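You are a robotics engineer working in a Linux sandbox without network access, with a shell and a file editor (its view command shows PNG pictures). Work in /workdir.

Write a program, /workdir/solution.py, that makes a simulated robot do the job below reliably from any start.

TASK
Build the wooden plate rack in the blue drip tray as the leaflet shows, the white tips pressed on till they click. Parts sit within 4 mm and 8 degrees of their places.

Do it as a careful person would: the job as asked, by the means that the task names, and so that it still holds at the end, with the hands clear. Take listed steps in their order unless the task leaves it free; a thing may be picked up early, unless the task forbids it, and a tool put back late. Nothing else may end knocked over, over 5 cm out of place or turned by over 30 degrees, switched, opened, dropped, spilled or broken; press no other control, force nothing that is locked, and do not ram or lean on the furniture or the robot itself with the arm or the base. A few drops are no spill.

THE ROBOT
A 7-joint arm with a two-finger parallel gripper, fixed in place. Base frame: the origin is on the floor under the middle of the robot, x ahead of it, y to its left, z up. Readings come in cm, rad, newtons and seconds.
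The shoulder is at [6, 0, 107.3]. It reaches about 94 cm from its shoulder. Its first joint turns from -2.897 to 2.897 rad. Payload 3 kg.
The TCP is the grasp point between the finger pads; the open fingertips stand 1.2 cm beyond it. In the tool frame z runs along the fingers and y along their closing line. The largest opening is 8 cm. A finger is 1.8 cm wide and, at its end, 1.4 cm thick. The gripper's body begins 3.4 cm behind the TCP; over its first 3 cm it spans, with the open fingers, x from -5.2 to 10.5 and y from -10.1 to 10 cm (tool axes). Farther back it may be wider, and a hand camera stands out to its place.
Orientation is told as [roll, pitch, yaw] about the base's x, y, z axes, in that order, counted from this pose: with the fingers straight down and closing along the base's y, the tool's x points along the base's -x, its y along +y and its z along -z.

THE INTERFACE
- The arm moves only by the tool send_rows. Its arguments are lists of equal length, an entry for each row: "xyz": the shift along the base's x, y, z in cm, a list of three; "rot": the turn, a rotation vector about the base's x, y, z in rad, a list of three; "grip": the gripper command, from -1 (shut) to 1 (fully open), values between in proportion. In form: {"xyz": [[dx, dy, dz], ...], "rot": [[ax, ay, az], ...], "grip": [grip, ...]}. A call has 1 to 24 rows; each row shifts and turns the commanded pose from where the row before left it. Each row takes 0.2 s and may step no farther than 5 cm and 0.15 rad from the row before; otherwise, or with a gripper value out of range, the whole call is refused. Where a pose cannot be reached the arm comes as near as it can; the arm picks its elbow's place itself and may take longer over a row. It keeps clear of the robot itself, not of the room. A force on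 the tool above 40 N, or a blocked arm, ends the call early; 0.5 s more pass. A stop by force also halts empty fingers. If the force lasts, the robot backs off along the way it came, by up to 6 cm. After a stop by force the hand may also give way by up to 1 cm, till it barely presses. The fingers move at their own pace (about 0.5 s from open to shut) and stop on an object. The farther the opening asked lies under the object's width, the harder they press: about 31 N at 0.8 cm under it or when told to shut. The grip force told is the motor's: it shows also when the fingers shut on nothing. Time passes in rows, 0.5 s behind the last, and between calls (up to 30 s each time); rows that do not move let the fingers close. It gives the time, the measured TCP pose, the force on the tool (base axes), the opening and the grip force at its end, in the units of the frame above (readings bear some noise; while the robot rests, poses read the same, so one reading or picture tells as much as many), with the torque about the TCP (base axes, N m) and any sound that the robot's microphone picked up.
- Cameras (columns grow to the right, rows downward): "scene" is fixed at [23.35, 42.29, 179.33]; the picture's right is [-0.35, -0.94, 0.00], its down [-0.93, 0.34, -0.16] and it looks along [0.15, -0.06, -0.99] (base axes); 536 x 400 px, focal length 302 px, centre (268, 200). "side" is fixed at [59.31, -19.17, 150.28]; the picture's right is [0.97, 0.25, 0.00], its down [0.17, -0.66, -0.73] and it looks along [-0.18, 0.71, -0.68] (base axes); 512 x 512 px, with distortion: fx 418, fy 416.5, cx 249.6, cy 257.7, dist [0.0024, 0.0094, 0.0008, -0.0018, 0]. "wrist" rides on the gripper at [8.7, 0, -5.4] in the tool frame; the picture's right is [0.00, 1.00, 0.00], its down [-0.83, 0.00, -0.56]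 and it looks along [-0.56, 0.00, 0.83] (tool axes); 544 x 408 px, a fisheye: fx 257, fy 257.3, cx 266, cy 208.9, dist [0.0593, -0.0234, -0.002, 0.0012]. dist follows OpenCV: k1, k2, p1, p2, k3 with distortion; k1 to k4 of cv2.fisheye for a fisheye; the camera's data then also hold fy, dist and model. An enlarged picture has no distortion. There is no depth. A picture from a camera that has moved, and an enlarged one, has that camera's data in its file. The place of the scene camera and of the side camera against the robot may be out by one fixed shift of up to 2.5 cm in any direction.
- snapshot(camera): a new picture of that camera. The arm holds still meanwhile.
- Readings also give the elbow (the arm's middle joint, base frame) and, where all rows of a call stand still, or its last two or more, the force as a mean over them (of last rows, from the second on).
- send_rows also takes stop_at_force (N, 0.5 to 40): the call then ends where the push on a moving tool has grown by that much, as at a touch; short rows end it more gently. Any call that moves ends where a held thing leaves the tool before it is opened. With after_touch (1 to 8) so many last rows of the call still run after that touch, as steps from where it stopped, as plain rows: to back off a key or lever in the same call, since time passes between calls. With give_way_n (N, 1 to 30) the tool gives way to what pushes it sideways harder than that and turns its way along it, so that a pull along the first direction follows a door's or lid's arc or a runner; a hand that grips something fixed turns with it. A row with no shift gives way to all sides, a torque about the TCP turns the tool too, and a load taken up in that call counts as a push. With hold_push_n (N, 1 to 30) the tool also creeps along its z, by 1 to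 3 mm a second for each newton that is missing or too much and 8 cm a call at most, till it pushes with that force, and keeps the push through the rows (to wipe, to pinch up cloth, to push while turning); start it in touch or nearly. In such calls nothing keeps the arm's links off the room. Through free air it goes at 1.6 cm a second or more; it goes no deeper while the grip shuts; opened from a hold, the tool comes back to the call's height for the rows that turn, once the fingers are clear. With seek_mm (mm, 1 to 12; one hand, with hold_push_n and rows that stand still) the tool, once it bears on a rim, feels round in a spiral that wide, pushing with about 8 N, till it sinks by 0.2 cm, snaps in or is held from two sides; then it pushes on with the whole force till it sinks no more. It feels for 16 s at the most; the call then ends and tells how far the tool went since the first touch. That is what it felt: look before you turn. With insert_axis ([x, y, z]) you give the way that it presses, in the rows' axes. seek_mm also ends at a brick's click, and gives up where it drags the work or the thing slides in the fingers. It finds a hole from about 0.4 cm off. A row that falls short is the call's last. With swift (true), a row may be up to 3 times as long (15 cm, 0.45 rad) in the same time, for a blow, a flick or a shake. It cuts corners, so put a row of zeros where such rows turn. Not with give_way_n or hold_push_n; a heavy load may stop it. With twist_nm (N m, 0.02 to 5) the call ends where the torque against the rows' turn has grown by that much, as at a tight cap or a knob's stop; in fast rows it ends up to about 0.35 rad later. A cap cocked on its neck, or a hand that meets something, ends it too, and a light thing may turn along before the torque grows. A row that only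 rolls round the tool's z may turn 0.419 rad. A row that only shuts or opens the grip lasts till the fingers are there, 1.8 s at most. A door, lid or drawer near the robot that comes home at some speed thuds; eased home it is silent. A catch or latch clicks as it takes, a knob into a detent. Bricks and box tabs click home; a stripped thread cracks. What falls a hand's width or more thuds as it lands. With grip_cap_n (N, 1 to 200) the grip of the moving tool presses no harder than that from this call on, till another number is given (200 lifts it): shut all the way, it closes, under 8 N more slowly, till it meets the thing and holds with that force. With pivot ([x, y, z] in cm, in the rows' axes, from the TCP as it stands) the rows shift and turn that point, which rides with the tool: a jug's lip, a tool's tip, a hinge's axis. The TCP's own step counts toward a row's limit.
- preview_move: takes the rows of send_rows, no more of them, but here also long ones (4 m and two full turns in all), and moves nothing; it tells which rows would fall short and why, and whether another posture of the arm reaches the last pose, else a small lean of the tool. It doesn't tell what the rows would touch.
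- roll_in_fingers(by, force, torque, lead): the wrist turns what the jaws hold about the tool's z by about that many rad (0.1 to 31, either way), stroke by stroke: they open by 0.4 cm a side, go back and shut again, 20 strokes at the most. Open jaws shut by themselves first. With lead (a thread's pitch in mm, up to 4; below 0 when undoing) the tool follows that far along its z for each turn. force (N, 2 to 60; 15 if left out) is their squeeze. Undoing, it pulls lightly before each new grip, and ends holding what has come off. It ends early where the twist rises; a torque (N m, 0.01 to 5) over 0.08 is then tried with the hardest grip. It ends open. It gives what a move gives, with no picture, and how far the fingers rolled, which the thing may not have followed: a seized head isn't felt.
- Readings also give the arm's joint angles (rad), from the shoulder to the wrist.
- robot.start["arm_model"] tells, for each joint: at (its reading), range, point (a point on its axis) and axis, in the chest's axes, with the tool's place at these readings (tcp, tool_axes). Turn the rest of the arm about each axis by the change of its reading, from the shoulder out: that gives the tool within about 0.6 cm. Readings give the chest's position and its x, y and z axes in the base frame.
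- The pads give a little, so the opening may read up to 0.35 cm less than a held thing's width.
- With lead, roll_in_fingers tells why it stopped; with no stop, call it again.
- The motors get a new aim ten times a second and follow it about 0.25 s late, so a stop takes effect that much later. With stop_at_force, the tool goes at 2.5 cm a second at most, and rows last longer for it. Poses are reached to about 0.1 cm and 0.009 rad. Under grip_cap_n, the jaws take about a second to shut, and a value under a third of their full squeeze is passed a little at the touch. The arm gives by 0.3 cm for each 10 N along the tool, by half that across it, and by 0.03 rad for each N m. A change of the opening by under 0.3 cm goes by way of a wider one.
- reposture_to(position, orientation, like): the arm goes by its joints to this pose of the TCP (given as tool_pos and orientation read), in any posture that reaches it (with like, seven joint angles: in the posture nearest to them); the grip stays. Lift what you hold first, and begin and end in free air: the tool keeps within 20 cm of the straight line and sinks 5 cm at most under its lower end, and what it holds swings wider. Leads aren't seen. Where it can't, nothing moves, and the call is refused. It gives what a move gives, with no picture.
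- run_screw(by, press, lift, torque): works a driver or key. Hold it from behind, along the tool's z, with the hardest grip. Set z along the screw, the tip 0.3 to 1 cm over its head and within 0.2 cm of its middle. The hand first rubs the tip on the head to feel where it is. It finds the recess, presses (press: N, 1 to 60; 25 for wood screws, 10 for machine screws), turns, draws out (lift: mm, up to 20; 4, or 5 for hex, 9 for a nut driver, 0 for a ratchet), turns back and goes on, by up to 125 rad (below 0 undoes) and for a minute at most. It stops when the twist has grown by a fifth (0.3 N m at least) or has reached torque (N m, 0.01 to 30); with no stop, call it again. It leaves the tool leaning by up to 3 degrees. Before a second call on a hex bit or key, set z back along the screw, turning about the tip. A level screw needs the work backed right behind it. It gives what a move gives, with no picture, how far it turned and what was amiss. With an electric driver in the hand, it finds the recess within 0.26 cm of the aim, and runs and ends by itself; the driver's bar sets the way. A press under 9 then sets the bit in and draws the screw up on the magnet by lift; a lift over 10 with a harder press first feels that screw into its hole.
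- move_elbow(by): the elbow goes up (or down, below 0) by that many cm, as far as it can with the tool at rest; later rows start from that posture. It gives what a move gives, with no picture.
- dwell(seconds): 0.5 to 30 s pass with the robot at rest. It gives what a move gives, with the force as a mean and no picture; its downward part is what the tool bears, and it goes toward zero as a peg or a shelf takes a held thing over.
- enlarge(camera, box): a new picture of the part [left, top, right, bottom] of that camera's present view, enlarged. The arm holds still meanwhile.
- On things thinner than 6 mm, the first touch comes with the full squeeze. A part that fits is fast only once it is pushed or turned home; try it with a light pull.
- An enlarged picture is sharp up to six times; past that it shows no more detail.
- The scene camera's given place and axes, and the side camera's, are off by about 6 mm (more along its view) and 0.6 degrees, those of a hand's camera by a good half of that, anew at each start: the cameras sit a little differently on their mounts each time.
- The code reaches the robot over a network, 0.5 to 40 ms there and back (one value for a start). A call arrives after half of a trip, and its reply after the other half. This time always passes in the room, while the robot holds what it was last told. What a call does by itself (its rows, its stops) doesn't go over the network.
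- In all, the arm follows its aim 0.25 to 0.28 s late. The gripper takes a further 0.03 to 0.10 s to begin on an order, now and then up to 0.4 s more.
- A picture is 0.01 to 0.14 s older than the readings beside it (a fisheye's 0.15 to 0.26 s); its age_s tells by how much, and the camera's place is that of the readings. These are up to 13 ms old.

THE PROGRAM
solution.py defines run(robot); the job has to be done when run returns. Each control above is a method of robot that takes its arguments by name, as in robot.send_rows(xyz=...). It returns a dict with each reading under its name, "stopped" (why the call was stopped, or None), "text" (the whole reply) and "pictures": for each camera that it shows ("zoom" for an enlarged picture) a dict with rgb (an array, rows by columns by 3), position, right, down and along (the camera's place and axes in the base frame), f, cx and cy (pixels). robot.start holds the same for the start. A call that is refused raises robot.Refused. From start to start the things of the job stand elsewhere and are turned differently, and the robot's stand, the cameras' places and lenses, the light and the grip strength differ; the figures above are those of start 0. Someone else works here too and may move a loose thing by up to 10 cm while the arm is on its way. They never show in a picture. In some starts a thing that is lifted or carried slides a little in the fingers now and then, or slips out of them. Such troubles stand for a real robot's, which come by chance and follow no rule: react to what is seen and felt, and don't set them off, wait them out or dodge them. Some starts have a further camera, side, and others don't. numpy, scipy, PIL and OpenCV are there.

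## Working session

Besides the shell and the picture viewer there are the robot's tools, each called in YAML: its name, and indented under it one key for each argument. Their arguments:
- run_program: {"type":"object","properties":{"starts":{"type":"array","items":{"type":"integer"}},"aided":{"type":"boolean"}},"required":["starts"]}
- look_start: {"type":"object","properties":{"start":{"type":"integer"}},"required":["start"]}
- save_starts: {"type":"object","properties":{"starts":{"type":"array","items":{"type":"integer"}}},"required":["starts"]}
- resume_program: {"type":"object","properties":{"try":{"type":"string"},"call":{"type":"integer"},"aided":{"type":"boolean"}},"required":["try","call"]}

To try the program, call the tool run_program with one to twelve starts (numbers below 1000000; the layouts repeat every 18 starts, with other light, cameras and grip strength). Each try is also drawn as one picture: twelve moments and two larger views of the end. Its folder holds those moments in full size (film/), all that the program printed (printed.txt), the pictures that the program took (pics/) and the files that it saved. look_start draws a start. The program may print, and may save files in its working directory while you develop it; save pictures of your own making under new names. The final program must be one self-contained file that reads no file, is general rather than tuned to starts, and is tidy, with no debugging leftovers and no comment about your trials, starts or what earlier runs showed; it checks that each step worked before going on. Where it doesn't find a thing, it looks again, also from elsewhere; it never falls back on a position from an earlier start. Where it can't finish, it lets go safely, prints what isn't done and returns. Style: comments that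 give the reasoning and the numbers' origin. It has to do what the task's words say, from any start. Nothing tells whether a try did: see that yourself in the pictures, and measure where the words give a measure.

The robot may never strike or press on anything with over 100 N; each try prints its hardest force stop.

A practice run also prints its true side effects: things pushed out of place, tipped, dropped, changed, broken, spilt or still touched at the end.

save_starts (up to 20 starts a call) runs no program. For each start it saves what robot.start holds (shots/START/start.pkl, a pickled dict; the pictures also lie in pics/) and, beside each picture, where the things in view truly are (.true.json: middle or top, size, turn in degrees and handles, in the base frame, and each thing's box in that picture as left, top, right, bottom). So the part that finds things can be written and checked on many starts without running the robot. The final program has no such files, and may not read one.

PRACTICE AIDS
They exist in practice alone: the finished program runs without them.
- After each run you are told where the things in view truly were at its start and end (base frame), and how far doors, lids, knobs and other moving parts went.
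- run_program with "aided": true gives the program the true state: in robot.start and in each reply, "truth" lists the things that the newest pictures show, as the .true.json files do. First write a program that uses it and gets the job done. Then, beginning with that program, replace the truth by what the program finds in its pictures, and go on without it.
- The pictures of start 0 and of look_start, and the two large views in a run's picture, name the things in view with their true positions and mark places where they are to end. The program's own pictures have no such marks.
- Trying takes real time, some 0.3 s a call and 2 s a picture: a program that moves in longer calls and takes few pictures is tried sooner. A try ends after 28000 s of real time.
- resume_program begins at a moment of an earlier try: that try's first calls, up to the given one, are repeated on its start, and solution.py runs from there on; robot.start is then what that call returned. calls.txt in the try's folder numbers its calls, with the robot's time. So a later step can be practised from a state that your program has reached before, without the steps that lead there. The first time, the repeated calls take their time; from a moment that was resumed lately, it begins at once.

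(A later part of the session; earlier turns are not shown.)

```bash
cd /workdir; cat src/h_eyes.py
```

```text
# ---------------------------------------------------------------------------------------------
# What is where

# The share of a model's edge points that lie on an edge is 0.4 to 0.9 where the thing is, and
# under 0.25 on other things. A find's merit is that share times its pattern's likeness.
MATCH = 0.33
MERIT = dict.fromkeys(PATTERNS, 0.2) | {"cup": 0.15, "tray": 0.12, "tip": 0.1}
LOOSE = ("stand", "rail", "foot", "cup", "tip")


def matches(thing, share, count):
    """The cup has the bench's colour, so less of its outline shows."""
    return count >= 12 and share >= (0.23 if thing.kind == "cup" else MATCH)


class Scene:
    """The things on the bench, as far as the hand camera has shown them."""

    def __init__(self, robot, arm):
        self.robot, self.arm = robot, arm
        self.mount = Mount(arm.pose, robot.start["pictures"]["wrist"])
        self.things, self.lost = [], []
        self.tray = self.ring = self.bench = None
        self.surveys = 0

    def all(self, *kinds):
        return [t for t in self.things if t.kind in kinds]

    def snapshot(self):
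        picture = self.robot.snapshot(camera="wrist")["pictures"]["wrist"]
        return View(picture, self.mount, self.arm.pose.p, self.arm.width)

    def enlarge(self, points):
        """An enlarged picture of the square round these points."""
        whole = self.robot.start["pictures"]["wrist"]
        size = np.array(whole["rgb"].shape[1::-1])
        pixels = np.clip(to_pixels(whole, (self.arm.pose * self.mount.true).local(points)), 0, size)
        half = np.clip(np.ptp(pixels, axis=0).max() / 2, 45, size[1] / 2)
        middle = np.clip((pixels.min(0) + pixels.max(0)) / 2, half, size - half)
        corners = [int(v) for v in (*(middle - half), *(middle + half))]
        picture = self.robot.enlarge(camera="wrist", box=corners)["pictures"]["zoom"]
        return View(picture, self.mount, self.arm.pose.p, self.arm.width)

    def station(self, target, height, tilt=0.3, twist=0.0):
        """The hand's pose from which the camera, this high over the target, looks at it."""
        pose = hand_pose((0, 0, 0), self.arm.bearing(target) + twist, tilt)
        camera = pose * self.mount.true
        pose = pose.shifted(target + camera.R[:, 2] * height / camera.R[2, 2] - camera.p)
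        while (self.arm.slack(pose) < 3 or not self.clears_leaflet(pose)) and self.arm.radius(pose.p) > 40:
            pose = pose.shifted(-self.arm.outward(pose.p))
        return pose

    def clears_leaflet(self, hand):
        """The leaflet is the one thing that is too tall to pass over."""
        arm = self.arm
        solids = sum(hand_solids(arm.opening), [])
        if arm.held:
            load = arm.seat(corners_of(arm.held.solids))
            solids.append(box(*np.stack([load.min(0), load.max(0)], 1).ravel()))
        return all(distance_to(hand.local(t.points()[::3]), solid) > 1.0
                   for t in self.all("leaflet") for solid in solids)

    def fly(self, goal, by_way_of=None):
        """Goes to rest at a pose that is high over all things, as the present one or by_way_of is."""
        arm = self.arm
        stops = arm.detour(by_way_of or arm.pose, goal, self.clears_leaflet)
        # The arm follows 0.25 s late and so cuts corners: it is to be clear before it turns off.
        stops = [by_way_of] + stops if by_way_of else stops[1:]
        if not arm.move(*stops, rest=3):
            raise Trouble(f"the arm was stopped on its way ({arm.reply['stopped']})")

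    def view_from(self, pose):
        self.fly(pose)
        return self.snapshot()

    def sight_tray(self):
        """The tray's rough pose: from the first pictures, else by looking round."""
        arm, pictures = self.arm, self.robot.start["pictures"]
        # As a first guess, the bench is some 30 cm under the hand.
        level = flat(*arm.shoulder[:2], arm.pose.p[2] - 31)
        views = [View(pictures["wrist"], self.mount, arm.pose.p, arm.width), View(pictures["scene"])]
        sightings = sorted(filter(None, (rough_tray(v, level, 110) for v in views)), key=lambda s: -s[0])
        aims = [s[1].p for s in sightings] + [
            (level * flat(0, 0, 0, arm.bearing(arm.pose.p) + turn))((70, 0, 0)) for turn in (0, -0.7, -1.4, 0.7)]
        for aim in aims:
            view = self.view_from(self.station(aim, 42))
            seen = rough_tray(view, flat(*aim), 50)
            if seen and seen[0] > 0.3:
                if np.linalg.norm(seen[1].p - aim) > 8:
                    view = self.view_from(self.station(seen[1].p, 42))
                    seen = rough_tray(view, flat(*seen[1].p), 40) or seen
                pose = seen[1]
                return view, pose * flat(0, 0, 0, np.pi * (pose.R[:, 1] @ arm.outward(pose.p) < 0))
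        raise Trouble("the tray is not to be seen")

    def fit_tray(self, rough, views):
        """Fits the tray, and roughly the camera's mount, to views from all round."""
        # The sight lines to the tray's middle meet at about its true height.
        across, aims, turns = [0.01 * np.eye(3)], [0.01 * (rough.p + UP)], [0.0]
        for view in views:
            seen = rough_tray(view, flat(*rough.p), 30)
            if seen and seen[0] > 0.4:
                way = unit(seen[1].p + UP - view.camera.p)
                across.append(np.eye(3) - np.outer(way, way))
                aims.append(across[-1] @ view.camera.p)
                turns.append(wrap(2 * (seen[1].yaw - rough.yaw)) / 2)
        start = flat(*np.linalg.solve(sum(across), sum(aims)) - UP, rough.yaw + np.median(turns))
        results = []
        for rise in (0.0, -1.5, 1.5, -3.0, 3.0):
            tray, self.mount.true = Thing("tray", start.raised(rise)), self.mount.told
            for mount, widths in ((None, (1.2, 0.9, 0.6)), (self.mount, (0.6, 0.4)), (self.mount, (0.25, 0.15, 0.08))):
                share = fit([Freedom([tray], tray.pose, (1, 1, 1, 0, 0, 0.05))], views, [], mount, widths)[tray][0]
            results.append((share, tray, self.mount.true))
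        share, tray, self.mount.true = max(results, key=lambda result: result[0])
        note("tray", [(r[0], r[1].pose.p[2]) for r in results], self.mount.error())
        if share < 0.5:
            raise Trouble("the tray's outline does not fit")
        return tray

    def survey(self):
        """Finds the bench's height, calibrates the camera and finds all parts."""
        self.mount.true, self.mount.doubt = self.mount.told, 0.45
        first, rough = self.sight_tray()
        aside = (0, 4, -4)[self.surveys % 3]  # after a failed survey it looks from elsewhere
        self.surveys += 1
        views = [first] + [self.view_from(self.station(rough((x, aside - 2, 0)), 38)) for x in (-28, 28)]
        views += [self.view_from(self.station(rough((aside, -12, 1)), 30, tilt, twist))
                  for twist, tilt in ((-1.5, 0.45), (1.5, 0.45), (3.0, 0.1))]
        tray = self.tray = self.fit_tray(rough, views)
        self.mount.doubt = 0.2
        rings = [Thing("ring", tray.pose * flat(0, 0, 0, turn) * flat(0, RING_Y, 0)) for turn in (0, np.pi)]
        shares = [locate(on_bench(ring, 0.05, 0), views, [tray])[0] for ring in rings]
        tray.pose = tray.pose * flat(0, 0, 0, np.pi * np.argmax(shares))
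        self.ring = Thing("ring", tray.pose * flat(0, RING_Y, 0), tray)
        self.things, self.bench = [tray, self.ring], Bench(tray, views)

        for kind in ("leaflet", "stand", "stand", "rail", "rail", "foot", "foot", "cup"):
            self.add(kind, views)
        self.calibrate()
        for thing, shift in itertools.product(self.all("tray", "leaflet", *LOOSE), (0.6, 0.15)):
            self.measure(thing, views, shift)
        self.fill_stands(views)
        for foot in self.all("foot"):
            scan_along(foot, views, self.things)
        self.bench.map(views, self.things)
        for _ in range(2):
            self.add("tip", views)

    def add(self, kind, views):
        """Finds one more thing of a kind; if need be in further pictures, which join the views."""
        refuted = []
        for x, y in ((None, None), (-32, 10), (32, 10), (-22, -18), (22, -18), (0, 5)):
            if x is not None:
                views.append(self.view_from(self.station(self.tray.pose((x, y, 0)), 36, 0.15)))
            for _ in range(3):
                thing, merit = find(kind, self.bench, views, self.things + refuted)
                note("find", kind, merit)
                if merit < MERIT[kind]:
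                    break
                if kind != "tip" or self.confirm(thing):
                    return self.things.append(thing)
                refuted.append(thing)
        if kind != "leaflet":
            raise Trouble(f"a {kind} is not to be seen")

    def confirm(self, thing):
        """Measures a small thing in a close-up. False if it is something else."""
        self.fly(self.station(thing.pose.p, 28, 0.25))
        view = self.enlarge(thing.pose([(x, y, 1) for x in (-2.5, 2.5) for y in (-2.5, 2.5)]))
        share, count = self.measure(thing, [view], 0.3)
        note("confirm", thing.kind, thing.pose.p, share, count)
        return share > 0.48 and count >= 12

    def calibrate(self):
        """Fits the camera's mount to close-ups of a rail's holes, taken from four sides."""
        rails = self.all("rail")
        aim = min((r.pose.p for r in rails), key=lambda p: np.linalg.norm(p - self.tray.pose.p))
        near = aim + [(x, y, 2) for x in (-10, 10) for y in (-10, 10)]
        views = []
        for twist, tilt in ((3.0, 0.1), (1.5, 0.45), (0.0, 0.0), (-1.5, 0.45)):
            self.fly(self.station(aim, 27, tilt, twist))
            views.append(self.enlarge(near))
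        level = Freedom(rails + [self.tray], self.tray.pose, (0, 0, 0.5, 0, 0, 0))
        each = [on_bench(t, 0.5, 0.03) for t in rails] + [on_bench(self.tray, 0.5, 0.03, [self.ring])]
        scores = fit([level] + each, views, self.things, self.mount, (0.2, 0.12, 0.08, 0.04, 0.03, 0.03))
        if max(scores[rail][0] for rail in rails) < 0.45:
            raise Trouble("the hand camera's calibration does not fit")
        self.bench.top = self.tray.pose.p[2]
        for thing in self.things:
            thing.pose = thing.pose.raised(self.bench.top - thing.pose.p[2])
        self.bench.chart.frame.p[2] = self.bench.top

    def fill_stands(self, views):
        """Notes the rods in the stands' holes. The two darkest are the pegs."""
        rods = [Thing("dowel", stand.pose * flat(*hole), stand)
                for stand in self.all("stand") for hole in HOLES["stand"]]
        shades = [brightness_along(rod, views, rods, np.arange(4, 8.2, 0.5))[0] for rod in rods]
        for rank, k in enumerate(np.argsort(shades)):
            self.things.append(Thing("peg" if rank < 2 else "dowel", rods[k].pose, rods[k].home))
            rods[k].settle_on(None)

    def measure(self, thing, views, shift=0.15):
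        """Fits a standing thing's pose near where it was. If it does not match, it keeps the old one."""
        old = thing.pose
        # The tray's own outline is soft; its ring and the parts in it have sharper edges.
        helpers = [t for t in thing.family() if thing is self.tray and t.kind in ("ring", "foot", "rail")]
        share, count = locate(on_bench(thing, shift, 0.6 * shift / thing.size, helpers), views, self.things)
        if not matches(thing, share, count):
            thing.move_to(old)
        return share, count

    def measure_well(self, thing, views):
        """measure, with a wider search too: a narrow one can lock on a shadow beside an edge."""
        near, pose = self.measure(thing, views, 0.1), thing.pose
        wide = self.measure(thing, views, 0.28)
        if wide[0] > near[0] + 0.05 and wide[1] >= 30:
            return wide
        thing.move_to(pose)
        return near

    def follow(self, thing, views):
        """Finds a loose thing anew within 13 cm of where it was. True if it is found."""
        kind, old = thing.kind, thing.pose
        others = [t for t in self.things if t not in thing.family()]
        half = 13 + PATTERNS[kind][3]
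        chart = Chart(flat(*old.p[:2], self.bench.top), half, half, 0.4 if kind == "tray" else 0.2)
        best = MERIT[kind], None
        for likeness, pose in candidates(kind, chart, views, self.bench, others, 12):
            if likeness <= best[0] or np.linalg.norm((pose.p - old.p)[:2]) > 13:
                continue
            # The patterns are the same turned half round, so the nearer way is taken.
            thing.move_to(pose * flat(0, 0, 0, np.pi * (pose.R[:, 0] @ old.R[:, 0] < 0)))
            share, count = self.measure(thing, views, 0.6 if kind == "tray" else 0.25)
            if matches(thing, share, count) and likeness * share > best[0]:
                best = likeness * share, thing.pose
        thing.move_to(best[1] or old)
        if best[1] and kind in BARS:
            scan_along(thing, views, self.things)
            self.measure(thing, views)
        return bool(best[1])

    def refresh(self, view):
        """Checks the loose things that the view shows well. Returns those that were moved or are gone."""
        changed = []
        for thing in [t for t in self.all("tray", *LOOSE) if t.home is None and t is not self.arm.held]:
            ray = thing.pose(thing.middle) - view.camera.p
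            if np.linalg.norm(ray) > 42 or not view.shows(thing.corners()).any():
                continue
            old = thing.pose
            share, count = self.measure(thing, [view], 0.1)
            whole = count > 0.55 * len(thing.edges(old.local(view.camera.p))[0])
            if matches(thing, share, count) or not whole:
                thing.move_to(old)  # measuring is left to a look that is aimed at the thing
            else:
                self.follow(thing, [view])
                changed.append(thing)
        return changed

    # ----- lost parts

    def lose(self, part):
        part.settle_on(None)
        self.things.remove(part)
        self.lost.append(part)

    def free_holes(self, *kinds):
        """Each hole in these kinds of things that holds no rod, as (host, place in the host)."""
        return [(host, hole) for host in self.all(*kinds) for hole in HOLES[host.kind]
                if all(np.linalg.norm(rod.pose.p - host.pose(hole)) > 1 for rod in self.all(*RODS))]

    def guesses(self, part, views, middle):
        """Fits the part in turn to each pose at which it may have come to rest. Yields the match and its home."""
        if part.kind in RODS:
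            seats = self.free_holes(*HOLES)
        else:
            seats = [(peg, SHOULDER) for peg in self.all("peg") if part.kind == "tip" and not peg.riders]
        for host, seat in seats:
            part.pose = host.pose * flat(*seat)
            yield locate(on_bench(part, 0.1, 0), views, self.things), host
        if part.kind not in PATTERNS:
            return
        half = 18 + PATTERNS[part.kind][3]
        chart = Chart(flat(*middle[:2], self.bench.top), half, half, 0.2)
        for _, pose in candidates(part.kind, chart, views, self.bench, self.things, 6):
            for turn in (0.0, np.pi) if part.kind == "foot" else (0.0,):
                part.pose = pose * flat(0, 0, 0, turn)
                in_tray = (np.abs(self.tray.pose.local(pose.p)[:2]) < (15, 10)).all()
                part.pose = part.pose.raised(TRAY_FLOOR * in_tray)
                self.measure(part, views, 0.3)
                if part.kind in BARS:
                    scan_along(part, views, self.things)
                level, pose = locate(on_bench(part, 0.15, 0.01), views, self.things), part.pose
                # It may have come down on another thing, and lean; that has to match clearly better.
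                lean = 0.04 * (part.kind in BARS)
                free = locate(Freedom([part], pose, (0.3, 0.3, 1.2, lean, lean, lean / 4)), views, self.things)
                if free[0] < level[0] + 0.1:
                    part.pose, free = pose, level
                yield free, self.tray if in_tray else None

    def seek(self, part, views, middle):
        """Finds a lost part in these views of the bench round a point. True if it is found."""
        last, best = part.pose, (0.45, None, None)
        for (share, count), home in self.guesses(part, views, middle):
            note("guess", share, count, part.pose.p, part.pose.R[:, 2])
            if share > best[0] and count >= 25:
                best = share, part.pose, home
        part.pose = best[1] or last
        if best[1]:
            part.settle_on(best[2])
            self.lost.remove(part)
            self.things.append(part)
        return bool(best[1])
```

```bash
cd /workdir; cat src/i_hands.py
```

```text
# ---------------------------------------------------------------------------------------------
# Picking and placing

class Place:
    """Where a part is to go: at a spot on its hosts, or in the base frame if it has none.

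    A host is a thing, or another place and so the part in that. depth is how far the part sinks in.
    """

    def __init__(self, name, kind, under, spot, depth):
        self.name, self.kind, self.under, self.spot, self.depth = name, kind, under, spot, depth
        self.part = None

    @property
    def hosts(self):
        return [host.part if isinstance(host, Place) else host for host in self.under]

    def pose(self):
        if len(self.hosts) == 2:  # a rail goes from pin to pin
            left, right = (host.pose(self.spot) for host in self.hosts)
            return flat(*(left + right) / 2, np.arctan2(*(right - left)[1::-1]))
        return (self.hosts[0].pose if self.hosts else Pose()) * flat(*self.spot)


def upright(pose):
    """The least turn that stands a pose upright."""
    lean = np.cross(pose.R[:, 2], UP)
    return rot(unit(lean) * np.arctan2(np.linalg.norm(lean), pose.R[2, 2]))


GIVE = 0.03  # cm along the tool for each N, from the data sheet


class Hands:
    """Takes parts and puts them down, by sight and by touch."""

    def __init__(self, robot):
        self.robot = robot
        self.arm = Arm(robot)
        self.scene = Scene(robot, self.arm)
        self.reserve = 0.25  # the room that a plan keeps for a grip that comes out a little off

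    def site(self, part, pose, things=None, reserve=None):
        reserve = self.reserve if reserve is None else reserve
        return Site(self.arm, self.scene.bench, things or self.scene.things, part, pose, reserve)

    def plan(self, part, *poses, limit=np.inf):
        """choose_grip for a part that is to be held at all these poses."""
        return choose_grip(part.kind, [(self.site(part, pose), pose) for pose in poses], limit)

    # ----- moving

    def hang(self, hand):
        """How far the hand, or what it holds, reaches under the TCP."""
        arm = self.arm
        points = corners_of(sum(hand_solids(arm.opening), []))
        swing = 0.0
        if arm.held:
            points = np.vstack([points, arm.seat(corners_of(arm.held.solids))])
            if arm.held.kind in BARS:  # held off its middle, it may dip at one end
                swing = np.clip(4 * (np.hypot(*arm.seat.inv().p[:2]) - 1), 0, 10)
        return swing - (points @ hand.R[2]).min()

    def above(self, hand):
        """The pose over this one at which the hand and its load pass over all things."""
        tops = [t.corners()[:, 2].max() for t in self.scene.things if t.kind != "leaflet" and t is not self.arm.held]
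        top = max(tops + [self.scene.bench.top + STAND_FLOOR + PEG_H])
        return hand.raised(max(top + self.hang(hand) + 2.5 - hand.p[2], 0))

    def travel(self, goal):
        """Goes up, across and to rest over the goal."""
        start = self.above(self.arm.pose)
        self.scene.fly(self.above(goal), start if start.p[2] > self.arm.pose.p[2] + 0.5 else None)

    def feel_down(self, goal, force, fine):
        """Goes to the goal and gives up at a touch; over the last `fine` cm at 1 cm a second."""
        arm = self.arm
        if fine and arm.pose.p[2] - goal.p[2] > fine + 0.3:
            if not arm.move(goal.raised(fine), step=0.5, stop_at_force=force):
                return False
        return arm.move(goal, step=0.2 if fine else 0.5, rest=1 if fine else 3, stop_at_force=force)

    def lower(self, goal, fine=0.0):
        """Goes down to the goal through what should be free air. False if it isn't."""
        # The jolt of starting can pass for a touch; a real one comes again at the same height.
        height = np.inf
        while not self.feel_down(goal, 5, fine):
            note("touch", goal.local(self.arm.pose.p), self.arm.reply["contact_force"])
            if self.arm.pose.p[2] > height - 0.3:
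                return False
            height = self.arm.pose.p[2]
        return True

    # ----- picking

    def sight(self, part, view):
        """Measures a part that is to be picked. False if it isn't where it was."""
        scene = self.scene
        if part.home and part.home.kind in ("stand", "tray"):
            scene.measure(part.home, [view])
        if part.kind in BARS:
            scan_along(part, [view], scene.things)
        share, count = scene.measure(part, [view], 0.1 if part.home else 0.2)
        note("sight", part.kind, share, count)
        return matches(part, share, count)

    def reach_for(self, part, goal):
        """Brings the open hand over the part, for a grip that also serves at goal()."""
        arm, scene = self.arm, self.scene
        for _ in range(5):
            _, grip, hand, opening = self.plan(part, part.pose, goal())
            if grip is None:
                raise Cramped(f"there is no way to take the {part.kind}")
            before, arm.opening = part.pose, opening
            self.travel(hand)
            view = scene.snapshot()
            scene.refresh(view)
            seen, moved = self.sight(part, view), part.gone_from(before) > 1.5
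            if seen and not moved:
                hand = part.pose * before.inv() * hand
                if np.isfinite(self.site(part, part.pose, reserve=0).judge(hand, grip.width, part.pose)[0]):
                    return grip, hand
            elif not moved:
                self.look_for(part)
        if part.kind in RODS:
            raise Lost(part, "is not in its hole")
        raise Trouble(f"the {part.kind} does not stay in sight")

    def approach(self, part, goal):
        """Brings the fingers to the part. Returns the grip and the hand's pose for it."""
        arm = self.arm
        grip, hand = self.reach_for(part, goal)
        note("pick", part.kind, grip.pose.p, hand_angles(grip.pose), arm.opening, arm.slack(hand), arm.twist(hand))
        near = hand.raised(part.corners()[:, 2].max() + 2.4 - hand.p[2])
        if not (arm.move(Pose((*near.p[:2], arm.pose.p[2]), near.R)) and self.lower(near)):
            raise Trouble(f"the hand touched something over the {part.kind}")
        # A last look from close by, since a loose thing may be moved at any time.
        before = part.pose
        if not self.sight(part, self.scene.snapshot()) or part.gone_from(before) > 0.8:
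            raise Trouble(f"the {part.kind} is no longer where it was")
        note("near", before.local(part.pose.p), rotvec(before.R.T @ part.pose.R)[2])
        near, hand = (part.pose * before.inv() * pose for pose in (near, hand))
        if not (arm.trim(near, 0.08) and self.lower(hand, 0.6)):
            raise Trouble(f"the hand touched something on its way to the {part.kind}")
        return grip, hand

    def pick(self, part, goal):
        arm = self.arm
        grip, hand = self.approach(part, goal)
        opening = arm.opening
        arm.grip(0.0)
        note("grip", arm.width, arm.reply["grasp_force"], arm.reply["contact_force"], hand.local(arm.pose.p))
        if abs(arm.width - grip.width + 0.1) > 0.35:
            arm.grip(opening)
            raise Trouble(f"the fingers did not close on the {part.kind}")
        # The fingers have centred the part between them.
        seat = arm.pose.inv() * part.pose
        seat.p[1] = hand.local(part.pose.p)[1]
        part.settle_on(None)
        arm.hold(part, seat)

    def look_for(self, part):
        """Looks round for a part, or for what it stands in, that is not where it was."""
        scene, root = self.scene, part
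        while root.home:
            root = root.home
        self.travel(self.arm.pose)
        views = []
        for twist in (0.0, 1.2, -1.2):
            views.append(scene.view_from(scene.station(root.pose.p, 34, 0.2, twist)))
            if scene.follow(root, views):
                note("followed", root.kind, root.pose.p)
                return
        if root.kind in ("tray", "stand"):
            raise Trouble(f"the {root.kind} is not to be seen")
        raise Lost(root, "is not where it was")

    def look_round(self, point, thing=None):
        """Views of a point on the bench from three sides; enlarged, if they are to show one thing."""
        scene, views = self.scene, []
        self.travel(self.arm.pose)
        for twist in (-1.5, 0.0, 1.5):
            scene.fly(scene.station(np.append(point[:2], scene.bench.top), 32, 0.35, twist))
            views.append(scene.enlarge(np.vstack([thing.corners() + 2, thing.corners() - 2])) if thing
                         else scene.snapshot())
        return views

    def recover(self, part):
        """Looks for a lost part: where it was last known, then all over the bench."""
        scene = self.scene
        self.arm.opening = 8.0  # wide open, the fingers hide the least
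        for point in (part.pose.p, *scene.tray.pose([(0, -4, 0), (-28, -4, 0), (28, -4, 0)])):
            views = self.look_round(point)
            scene.refresh(views[1])  # the fall may have shifted something else
            if scene.seek(part, views, point):
                note("recovered", part.kind, part.pose.p, part.pose.R[:, 2])
                return
        print(f"The lost {part.kind} is not to be seen.")

    # ----- placing

    def check_seat(self, views):
        """Measures how the held part sits in the fingers: as gripped, slid down, or also turned.

        True if one of these matches the pictures.
        """
        arm, part = self.arm, self.arm.held
        tool, results = views[-1].tool, []
        level = Pose(tool.p, tool.R @ rot((0, hand_angles(tool)[1], 0)).T)  # its z points down
        # One camera hardly tells depth, so a freer fit has to match clearly better to be believed.
        # Each way is (slide downward, spread of the fit, penalty).
        ways = [(0.0, (0.08, 0.03, 0.08, 0.005, 0.01, 0.01), 0.0),
                (0.0, (0.5, 0.03, 0.7, 0.005, 0.12, 0.01), 0.12)]
        slides = (0.35, 0.7, 1.05) + (-0.35, -0.7) * (part.kind in RODS)  # a rim can push a rod up
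        ways += [(slide, (0.08, 0.03, 0.15, 0.005, 0.01, 0.01), 0.06) for slide in slides]
        if part.kind == "foot" and arm.width < 1:  # held by a pin, it can also turn about that
            ways.append((0.0, (0.1, 0.03, 0.5, 0.005, 0.04, 0.12), 0.09))
        for slide, spread, penalty in ways:
            part.pose = (tool * arm.seat).raised(-slide)
            share, count = locate(Freedom([part], level, spread), views, self.scene.things)
            results.append((share - penalty, tool.inv() * part.pose))
        share, seat = max(results, key=lambda result: result[0])
        note("seat", part.kind, [(r[0], r[1].p - arm.seat.p, rotvec(r[1].R @ arm.seat.R.T)[1]) for r in (results[0], (share, seat))], count)
        arm.hold(part, seat if share > MATCH else arm.seat)
        return share > MATCH

    def present_grip(self):
        grip = Grip((0, 0, 0), 0, 0, self.arm.width + 0.1)
        grip.pose = self.arm.seat.inv()
        return grip

    def hand_for(self, pose):
        """The best pose of the hand that puts the held part there, and the opening to let go with."""
        part = self.arm.held
        _, hand, opening = self.site(part, pose, reserve=0).best(self.present_grip(), pose)
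        if hand is None:
            raise Trouble(f"the {part.kind} cannot be put down as it is held")
        return hand, opening

    def aim(self, pose):
        """The pose of the hand nearest to the present one that puts the held part there."""
        arm, part = self.arm, self.arm.held
        now = arm.pose * arm.seat
        if part.kind in ROUND:
            pose = Pose(pose.p, pose.R @ rot(UP * Pose(R=pose.R.T @ upright(now) @ now.R).yaw))
        else:
            pose = max(alike(part.kind, pose), key=lambda p: p.R[:, 0] @ now.R[:, 0])
        return pose * arm.seat.inv()

    def measure_hosts(self, place, views):
        """True if all that the part is to go into shows where it was."""
        shares = []
        for host in place.hosts:
            old = host.pose
            shares.append(self.scene.measure_well(host, views))
            note("host", host.kind, shares[-1], old.local(host.pose.p), rotvec(old.R.T @ host.pose.R))
        return all(share >= MATCH or count < 12 for share, count in shares)

    def carry_to(self, place):
        """Brings the held part over its place, as that lies now. Returns the opening to let go with."""
        scene = self.scene
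        for _ in range(4):
            before = place.pose()
            hand, opening = self.hand_for(before)
            self.travel(hand)
            view = scene.snapshot()
            scene.refresh(view)
            if np.linalg.norm(place.pose().p - before.p) > 1.0:
                continue
            if place.hosts and place.hosts[0].home:  # each push shifts the light tray a little
                scene.measure(scene.tray, [view])
            if self.measure_hosts(place, [view]):
                return opening
            self.look_for(place.hosts[0])
        raise Trouble(f"the place of the {place.name} does not stay in sight")

    def line_up(self, place):
        """Measures part and place close together. Returns the hand's pose with the part seated."""
        arm, scene, part = self.arm, self.scene, self.arm.held
        # From 2 cm over the mouth, the camera sees past the part's lower end into it.
        over = self.aim(place.pose()).raised(place.depth + 2.0)
        if arm.pose.p[2] > over.p[2]:
            clear = arm.move(Pose((*over.p[:2], arm.pose.p[2]), over.R)) and self.lower(over)
        else:
            clear = arm.move(arm.pose.raised(over.p[2] - arm.pose.p[2]), over, step=1.0, rest=3)
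        if not clear:
            raise Trouble(f"the {part.kind} touched something over its place")
        near = np.vstack([part.corners(), place.pose()([(x, y, 0) for x in (-2.5, 2.5) for y in (-2.5, 2.5)])])
        views = [scene.snapshot() if part.kind in BARS else scene.enlarge(near)]
        if not self.check_seat(views) and place.depth:
            raise Trouble(f"the {part.kind} does not sit in the fingers as it should")
        if not self.measure_hosts(place, views):
            raise Trouble(f"the place of the {place.name} is not where it was")
        return self.aim(place.pose())

    def push(self, hand, force):
        """Lowers the part till it bears with this force. Returns how far it stays over its seat."""
        arm = self.arm
        self.feel_down(hand.raised(-0.7 - 2 * GIVE * force), force, 9)
        note("down", force, arm.pose.p - hand.p, arm.reply["contact_force"], rotvec(arm.pose.R @ hand.R.T))
        return arm.pose.p[2] - hand.p[2]

    def feel_round(self, radius):
        """Bears on the rim with some 7 N and goes round a small circle, so that the part drops in."""
        middle = self.arm.pose.raised(-7 * GIVE)
        circle = [middle.shifted(radius * np.array([np.cos(a), np.sin(a), 0])) for a in np.arange(11) * np.pi / 5]
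        self.arm.move(*circle, middle, rest=1)

    def insert(self, hand, place, radius):
        """Sets the part into its place. True if it is home."""
        arm = self.arm
        mouth = hand.raised(place.depth + 0.4)
        arm.move(mouth.raised(1.2))
        if self.lower(mouth):
            arm.trim(mouth, 0.06)
        note("mouth", mouth.local(arm.pose.p), rotvec(arm.pose.R @ mouth.R.T), arm.reply["contact_force"])
        if not place.depth:
            return abs(self.push(hand, 4)) < 0.6
        # A foot that misses its channel stands 0.4 high on a rib; the others stay higher still.
        home = 0.25 if place.kind == "foot" else 0.45
        arm.sounds = ""
        short = self.push(hand, 10)
        if short > home:
            self.feel_round(radius)
            short = self.push(hand, 14)
        if place.kind == "tip":
            for force in (16, 24, 34):
                if "snap" not in arm.sounds and short > -0.9:
                    short = self.push(hand, force)
            return "snap" in arm.sounds
        return -0.8 < short < home  # deeper than that, it has gone past its place

    def put(self, place):
        """Puts the held part at the place and lets go."""
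        arm, part = self.arm, self.arm.held
        opening = self.carry_to(place)
        if not any(self.insert(self.line_up(place), place, radius) for radius in (0.12, 0.2, 0.3)):
            raise Trouble(f"the {place.name} did not go in")
        pose = self.aim(place.pose()) * arm.seat
        if arm.reply["contact_force"][2] > 5:
            arm.move(arm.pose.raised(GIVE * arm.reply["contact_force"][2]))
        arm.hold(None)
        arm.grip(opening)
        part.pose = pose
        part.settle_on(place.hosts[0] if place.hosts else None)
        self.travel(arm.pose)
```

```bash
cd /workdir; cat src/j_job.py; tail -8 runs/020_start1/notes.txt; cat runs/020_start1/printed.txt | tail
```

```text
# ---------------------------------------------------------------------------------------------
# The job

TRIES = 6


def lay_out(tray):
    """The places of all parts, in the leaflet's order."""
    sides = ("left", "right")
    feet = [Place(f"{side} foot", "foot", [tray], (x, 0, TRAY_FLOOR), TRAY_WALL - TRAY_FLOOR)
            for side, x in zip(sides, (-FOOT_X, FOOT_X))]
    rails = [Place(f"{row} rail", "rail", feet, (0, y, FOOT_H), PIN_H)
             for row, y in (("front", FRONT_PIN_Y), ("back", BACK_PIN_Y))]
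    dowels = [Place(f"dowel {k + 1} of the {rail.name}", "dowel", [rail], hole, RAIL_HOLE)
              for rail in rails[::-1] for k, hole in enumerate(HOLES["rail"])]
    pegs = [Place(f"{side} peg", "peg", [foot], HOLES["foot"][0], FOOT_HOLE) for side, foot in zip(sides, feet)]
    tips = [Place(f"{side} tip", "tip", [peg], SHOULDER, SPIGOT_H) for side, peg in zip(sides, pegs)]
    cup = Place("cup", "cup", [tray], (0, RING_Y, TRAY_FLOOR), RING_TOP - TRAY_FLOOR)
    return feet + rails + dowels + pegs + tips + [cup]


class Job(Hands):
    def __init__(self, robot):
        super().__init__(robot)
        self.places = []
        self.drawn = np.zeros(3)  # how far the hand has slid the tray from where it stood

    # ----- making room

    def spots(self, part, taken):
        """Places at which a part can be set aside, the handiest first. Cells in `taken` stay free."""
        scene, bench = self.scene, self.scene.bench
        if part.kind in RODS:
            for stand, hole in scene.free_holes("stand"):
                if not bench.read(taken, stand.pose(hole)):
                    yield Place(part.kind, part.kind, [stand], hole, STAND_H - STAND_FLOOR)
            return
        taken = taken | bench.covered([t for t in scene.things if t is not part and t.kind != "leaflet"])
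        gaps = bench.gaps(taken)
        _, half, _ = part.solids[0]
        radius = half[:2].min()
        spine = np.linspace(-1, 1, 13)[:, None] * (*(half[:2] - 0.6 * radius) * (half[:2] > radius), 0)
        grid = bench.chart.points(0)[::4, ::4].reshape(-1, 3)
        distance = np.linalg.norm(grid - part.pose.p, axis=1)
        stretch = np.maximum(np.linalg.norm((grid - self.arm.shoulder)[:, :2], axis=1) - 72, 0)
        yaws = np.radians([0] if part.kind in ROUND else np.arange(0, 180 if part.kind == "rail" else 360, 7.5))
        yaws, costs = yaws + scene.tray.pose.yaw, []
        for yaw in yaws:
            points = grid[:, None] + spine @ rot(UP * yaw).T
            edge, gap = (bench.read(m, points).min(1) - radius for m in (bench.room, gaps))
            cost = 0.1 * distance + 0.4 * stretch + np.maximum(2.6 - gap, 0) + np.maximum(2.0 - edge, 0)
            costs.append(np.where((edge > 0.8) & (gap > 0.8), cost, np.inf))
        costs = np.array(costs)
        for _ in range(60):
            turn, cell = np.unravel_index(costs.argmin(), costs.shape)
            if not np.isfinite(costs[turn, cell]):
                return
            yield Place(part.kind, part.kind, [], (*grid[cell], yaws[turn]), 0.0)
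            costs[np.ix_(np.abs(wrap(yaws - yaws[turn])) < 0.35, np.linalg.norm(grid - grid[cell], axis=1) < 5)] = np.inf

    def find_spot(self, part, goal, taken):
        """A spot that the part can be brought to, and from there on to the goal."""
        found = []
        for spot in self.spots(part, self.scene.bench.covered([]) if taken is None else taken):
            pose = spot.pose()
            if part is self.arm.held:
                cost = self.site(part, pose, reserve=0.1).best(self.present_grip(), pose)[0]
            else:
                cost = self.plan(part, part.pose, pose)[0]
            if np.isfinite(cost):
                cost += self.plan(part, pose, goal or pose)[0]
            if np.isfinite(cost):
                found.append((cost + 0.5 * len(found), spot))
                if len(found) == 4:
                    break
        if not found:
            raise Cramped(f"there is no room to set the {part.kind} aside")
        note("spot", part.kind, [f[0] for f in found])
        return min(found, key=lambda f: f[0])[1]

    def set_aside(self, part, goal=None, taken=None):
        spot = self.find_spot(part, goal, taken)
        if part is not self.arm.held:
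            self.pick(part, spot.pose)
        self.put(spot)

    def free_up(self, part):
        """Sets aside the neighbour that keeps the hand from the part."""
        scene = self.scene
        movable = [t for t in scene.all("foot", "rail", "dowel", "peg", "tip", "cup") if t is not part and not self.is_built_in(t)]
        for other in sorted(movable, key=lambda t: np.linalg.norm(t.pose.p - part.pose.p))[:4]:
            site = self.site(part, part.pose, [t for t in scene.things if t is not other])
            if choose_grip(part.kind, [(site, part.pose)])[1] and self.plan(other, other.pose)[1]:
                return self.set_aside(other, taken=scene.bench.gaps(scene.bench.covered([part])) < 7)
        raise Cramped(f"there is no way to take the {part.kind}")

    def sweep(self, shift):
        """The cells that the tray passes over on a shift, and the loose things that are in its way."""
        tray, bench = self.scene.tray, self.scene.bench
        swept = bench.covered([Thing("tray", tray.pose.shifted(k * shift)) for k in np.linspace(0, 1, 6)])
        gaps, before = bench.gaps(swept), bench.gaps(bench.covered([tray]))
        # A finger has to fit between the tray and a loose rail. What gets no nearer is not in the way.
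        return swept, [t for t in self.scene.all(*LOOSE) if t.home is None and bench.read(gaps, t.points()).min()
                       < min(2.0 if t.kind == "rail" else 0.6, bench.read(before, t.points()).min() - 0.3)]

    def plan_shift(self, needs):
        """The shift of the tray that makes the needs, each (kind, pose), easiest to reach; or None."""
        scene, tray = self.scene, self.scene.tray
        fixed = [t for t in scene.things if t.kind in ("tray", "leaflet", "stand") or t.home]
        start, best = tray.pose, (np.inf, None)
        for y, x in itertools.product(-np.arange(12.0), (0, -2, 2, -4, 4)):
            shift = start.R @ (x, y, 0)
            # Sliding is a step that can fail, so it has to save about 0.3 rad of tilt at each need.
            # Drawn sideways by its ring, the tray tends to swing round behind it.
            cost = (3 + 0.3 * abs(y) + 0.8 * abs(x)) * bool(x or y)
            if cost >= best[0]:
                continue
            swept, in_way = self.sweep(shift)
            if shift.any() and ((scene.bench.room[swept] == 0).mean() > 0.01 or any(t.kind == "stand" for t in in_way)):
                continue
            cost += 4 * len(in_way)
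            tray.move_to(start.shifted(shift))
            for kind, pose in needs:
                pose = pose.shifted(shift)
                cost += choose_grip(kind, [(self.site(Thing(kind, pose), pose, fixed), pose)])[0]
            tray.move_to(start)
            if cost < best[0]:
                best = cost, shift
        note("shift", best)
        return best[1]

    def slide_tray(self, shift):
        """Clears the way and slides the tray over the bench, with the fingertips inside its ring.

        Squeezed from outside, the round ring could shoot out of the fingers.
        """
        arm, scene, tray = self.arm, self.scene, self.scene.tray
        swept, in_way = self.sweep(shift)
        for thing in in_way:
            self.set_aside(thing, taken=scene.bench.gaps(swept) < 1.3)
        before = tray.pose
        _, start = self.approach(scene.ring, lambda: scene.ring.pose.shifted(shift))
        if np.linalg.norm(tray.pose.p - before.p) > 1.0:
            raise Trouble("the tray is no longer where it was")
        play = 0.6 * unit(shift)  # of the fingers in the ring
        # The laden tray slides with under 10 N, so 20 N means that it has met something.
        arm.move(start.shifted(shift + play), step=0.3, rest=1, stop_at_force=20)
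        note("slid", arm.pose.p - start.p, shift, arm.reply["contact_force"])
        arm.move(arm.pose.shifted(-play), rest=1)
        slid = (arm.pose.p - start.p) * (1, 1, 0)
        self.drawn += slid
        tray.move_to(tray.pose.shifted(slid))
        self.travel(arm.pose)
        view = scene.snapshot()
        # The ring is about where the hand left it, but the tray may have turned about it.
        old = tray.pose
        locate(Freedom([tray, *tray.riders], scene.ring.pose, (0.4, 0.4, 0, 0, 0, 0.06)), [view], scene.things)
        if not matches(tray, *scene.measure(tray, [view])):
            self.look_for(tray)
        note("tray after", old.local(tray.pose.p), tray.pose.yaw - old.yaw)
        if np.linalg.norm(slid - shift) > 1.0:
            raise Trouble("the tray did not slide all the way")

    def make_room(self, place):
        """Draws the tray nearer if the place, or a dowel's in a rail, is hard to reach."""
        pose = place.pose()
        needs = [(place.kind, pose)]
        if place.kind == "rail":
            needs += [("dowel", pose * flat(*hole)) for hole in HOLES["rail"][::4]]
        shift = self.plan_shift(needs)
        if shift is not None and shift.any():
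            self.slide_tray(shift)

    def return_tray(self):
        """Pushes the tray back to 2.5 cm from where it stood; the front holes stay in easy reach there."""
        if np.linalg.norm(self.drawn) > 3.8:
            self.slide_tray(2.5 * unit(self.drawn) - self.drawn)

    # ----- one part

    def is_built_in(self, part):
        return any(part is place.part for place in self.places)

    def choose(self, place):
        """The free part that is easiest to bring to the place, and whether one grip will do."""
        free = [t for t in self.scene.all(place.kind) if not self.is_built_in(t)]
        if not free:
            raise Trouble(f"no {place.kind} is left in sight")
        goal, tray = place.pose(), self.scene.tray.pose.p
        # Of two rails, the one next to the tray goes first: that frees the way for the tray.
        costs = [self.plan(t, t.pose, goal)[0] + (1.0 if t.kind == "rail" else 0.05) * np.linalg.norm(
            np.cross(t.pose.p - tray, t.pose.R[:, 0]) if t.kind == "rail" else t.pose.p - goal.p) for t in free]
        if np.isfinite(min(costs)):
            return free[np.argmin(costs)], True
        return min(free, key=lambda t: self.plan(t, t.pose)[0]), False

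    def bring(self, place):
        arm = self.arm
        if arm.held:  # after a failed try, a fresh grip gives a known seat
            self.set_aside(arm.held, place.pose())
        for part in [t for t in self.scene.lost if t.kind == place.kind]:
            self.recover(part)
        goal = place.pose()
        if place.name == "back rail" or not np.isfinite(self.plan(Thing(place.kind, goal), goal)[0]):
            self.make_room(place)
        part, at_once = self.choose(place)
        if not at_once and not self.plan(part, part.pose)[1]:
            self.free_up(part)
            part, at_once = self.choose(place)
        if not at_once:
            self.set_aside(part, place.pose())
        self.pick(part, place.pose)
        self.put(place)
        if not self.is_in_place(part, [self.scene.snapshot()]):
            raise Lost(part, f"does not show as the {place.name}")
        place.part = part

    def shows_in_place(self, part, views):
        put = part.pose
        if part.kind == "foot" and not part.riders:
            scan_along(part, views, self.scene.things)
        share, count = self.scene.measure_well(part, views)
        note("after", part.kind, share, count, put.local(part.pose.p), rotvec(put.R.T @ part.pose.R)[2])
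        # The play in the fits lets a tip stand 0.3 cm off, and the picture may err by as much.
        there = matches(part, share, count) and part.gone_from(put) < 0.7
        if part.kind in ROUND or not there:  # a hole tells a place better than a picture does
            part.move_to(put)
        return there

    def is_in_place(self, part, views):
        """True if the part shows where it was put: in these views, or else in close-ups from three sides."""
        if self.shows_in_place(part, views):
            return True
        scene = self.scene
        views = self.look_round(part.pose.p, part)
        scene.measure(scene.tray, views, 0.3)
        return self.shows_in_place(part, views)

    def attempt(self, step, *arguments):
        """Does a step; after trouble it goes clear and tries again."""
        self.reserve = 0.25
        for tried in range(TRIES):
            try:
                if tried and self.scene.bench:
                    self.travel(self.arm.pose)
                return step(*arguments)
            except (Trouble, self.robot.Refused) as trouble:
                print(f"Trouble: {trouble}.")
                note("TROUBLE", trouble)
                if isinstance(trouble, Lost):
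                    self.scene.lose(trouble.part)
                elif isinstance(trouble, Cramped):
                    self.reserve *= 0.4
        raise GivenUp

    # ----- the leaflet's steps

    def build(self):
        self.attempt(self.scene.survey)
        self.places = lay_out(self.scene.tray)
        for place in self.places:
            note("=====", place.name, self.arm.reply["clock"])
            self.attempt(self.bring, place)
            if place.name.startswith("dowel 5"):
                with contextlib.suppress(GivenUp):  # the rack can be built wherever the tray stands
                    self.attempt(self.return_tray)

    def let_go(self):
        """Puts down what the hand still holds: at a free spot if it can, else on what is under it."""
        arm = self.arm
        with contextlib.suppress(GivenUp):
            self.attempt(lambda: arm.held and self.set_aside(arm.held))
        if arm.held:
            self.lower(arm.pose.raised(self.scene.bench.top + self.hang(arm.pose) - arm.pose.p[2]))
            arm.hold(None)
            arm.grip(arm.width + 1)

    def inspect(self):
        """Looks at the rack from three sides. Returns the names of the parts that are not in it."""
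        views = self.look_round(self.scene.tray.pose.p)
        self.scene.measure(self.scene.tray, views)
        return [place.name for place in self.places if not (place.part and self.is_in_place(place.part, views))]

    def work(self):
        """Builds as much as it can and ends with the hand empty and high. Returns what is not done."""
        with contextlib.suppress(GivenUp):
            self.build()
        if not self.places:
            return ["the whole rack"]
        for step in (self.let_go, self.return_tray):
            with contextlib.suppress(GivenUp):
                self.attempt(step)
        missing = ["the tray's return"] * int(np.linalg.norm(self.drawn) > 5)
        try:
            return self.attempt(self.inspect) + missing
        except GivenUp:
            return [place.name for place in self.places if not place.part] + missing + ["the last check"]


def run(robot):
    missing = Job(robot).work()
    print("Not done: " + ", ".join(missing) + "." if missing else "The rack is built.")
193 slid [-1.73 -1.55 0.11] [-1.50 -1.32 -0.000] (3.90 2.00 2.70)
196 tray after [-0.12 0.42 0.000] 0.01
198 sight ring 0.47 169.00
198 pick ring [0.000 0.000 1.78] [0.000 0.000 0.000] 2.20 18.42 0.02
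202 sight ring 0.58 97.00
202 near [-0.034 0.005 0.000] -0.00
205 slid [1.86 1.57 -0.025] [1.49 1.33 0.000] (-3.10 -4.00 1.30)
208 tray after [0.091 -0.22 0.000] 0.02
```

```bash
cd /workdir; R=runs/020_start1; python3 mont.py /tmp/m.png 5 380 $R/o0053.jpg $R/o0055.jpg $R/o0057.jpg $R/o0059.jpg $R/o0061.jpg $R/o0100.jpg $R/o0102.jpg $R/o0104.jpg $R/o0106.jpg $R/o0108.jpg $R/o0145.jpg $R/o0147.jpg $R/o0149.jpg $R/o0151.jpg $R/o0153.jpg $R/o0067.jpg $R/o0114.jpg $R/o0159.jpg $R/o0196.jpg $R/o0208.jpg; cat mont.py lab.py
```

```text
import sys,cv2,numpy as np
def mont(files,out,cols=3,size=None):
    ims=[cv2.imread(f) if isinstance(f,str) else f for f in files]
    if size: ims=[cv2.resize(i,None,fx=size/max(i.shape[:2]),fy=size/max(i.shape[:2]),interpolation=cv2.INTER_AREA) for i in ims]
    h=max(i.shape[0] for i in ims); w=max(i.shape[1] for i in ims)
    cols=min(cols,len(ims))
    rows=(len(ims)+cols-1)//cols
    o=np.zeros((rows*h,cols*w,3),np.uint8)
    for k,i in enumerate(ims):
        i=i.copy()
        if isinstance(files[k],str): cv2.putText(i,files[k].split('/')[-1][:-4],(4,14),0,0.5,(0,0,255),1)
        o[k//cols*h:k//cols*h+i.shape[0],k%cols*w:k%cols*w+i.shape[1]]=i
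    cv2.imwrite(out,o)
if __name__=='__main__':
    mont(sys.argv[4:],sys.argv[1],int(sys.argv[2]),int(sys.argv[3]))
import pickle,json,sys,glob,time
exec(''.join(open(f).read() for f in sorted(glob.glob('/workdir/src/*.py'))))
from mont import mont
def truth(s):
    th={}
    for f in glob.glob(f'/workdir/shots/{s%18}/pics/*.true.json'):
        for t in json.load(open(f))['things']: th[(t['name'],tuple(t['centre']))]=t
    return list(th.values())
def load(s,run='009'):
    log,w,p,o=pickle.load(open(glob.glob(f'/workdir/runs/{"009" if s<9 else "010"}_start{s}/log.pkl')[0],'rb'))
    m=Mount(hand_pose(p,o[2],o[1],o[0]),w)
    return m,[View(pic,m,tcp,width) for pic,tcp,width in log]
def bgr(v): return np.ascontiguousarray(v.picture['rgb'][:,:,::-1])
np.set_printoptions(precision=3,suppress=True,linewidth=200)
def overlay(v,things,others=None,k=1):
    im=bgr(v).copy()
    if k!=1: im=cv2.resize(im,None,fx=k,fy=k,interpolation=cv2.INTER_CUBIC)
    for t in things:
        P,_=visible_edges(t,v,others if others is not None else things)
        for u,w in (v.project(t.pose(P))+.5)*k-.5: cv2.circle(im,(int(round(u*16)),int(round(w*16))),10,(0,0,255),-1,cv2.LINE_AA,4)
    return im
def true_things(s):
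    o=[]
    for t in truth(s):
        k=t['name'].split()[-1]
        o.append(Thing(k,flat(*t['centre'][:2],t['foot_top_z'][0],np.radians(t['yaw']))))
    return o
def calibrated(s):
    m,V=load(s); T=true_things(s); tray=[t for t in T if t.kind=='tray'][0]
    fit([Freedom([tray],tray.pose,(1,1,1,0,0,.03))],V[:3]+V[3::2],[],m,(0.6,.4,.3,.15,.08))
    R=[t for t in T if t.kind=='rail']
    for t in R: t.pose=t.pose.raised(tray.pose.p[2]-74)
    fit([Freedom(R+[tray],tray.pose,(0,0,1,0,0,0))]+[on_bench(t,1,.05) for t in R+[tray]],V[4::2],T,m,(.2,.12,.08,.04,.03,.03))
    m.doubt=.2
    return m,V,tray
def recs(run):
    out={}
    for n,pic,p,op,(a,b,c,d),T,h in pickle.load(open(glob.glob(f'/workdir/runs/{run}/recs.pkl')[0],'rb')):
        m=Mount.__new__(Mount); m.told=Pose(a,b); m.true=Pose(c,d); m.doubt=.2
        K=[Thing(k,Pose(q,R)) for k,q,R,_ in T]
        for t,x in zip(K,T):
            if x[3]>=0: t.settle_on(K[x[3]])
        out[n]=(View(pic,m,p,op),K,K[h] if h>=0 else None)
    return out
```

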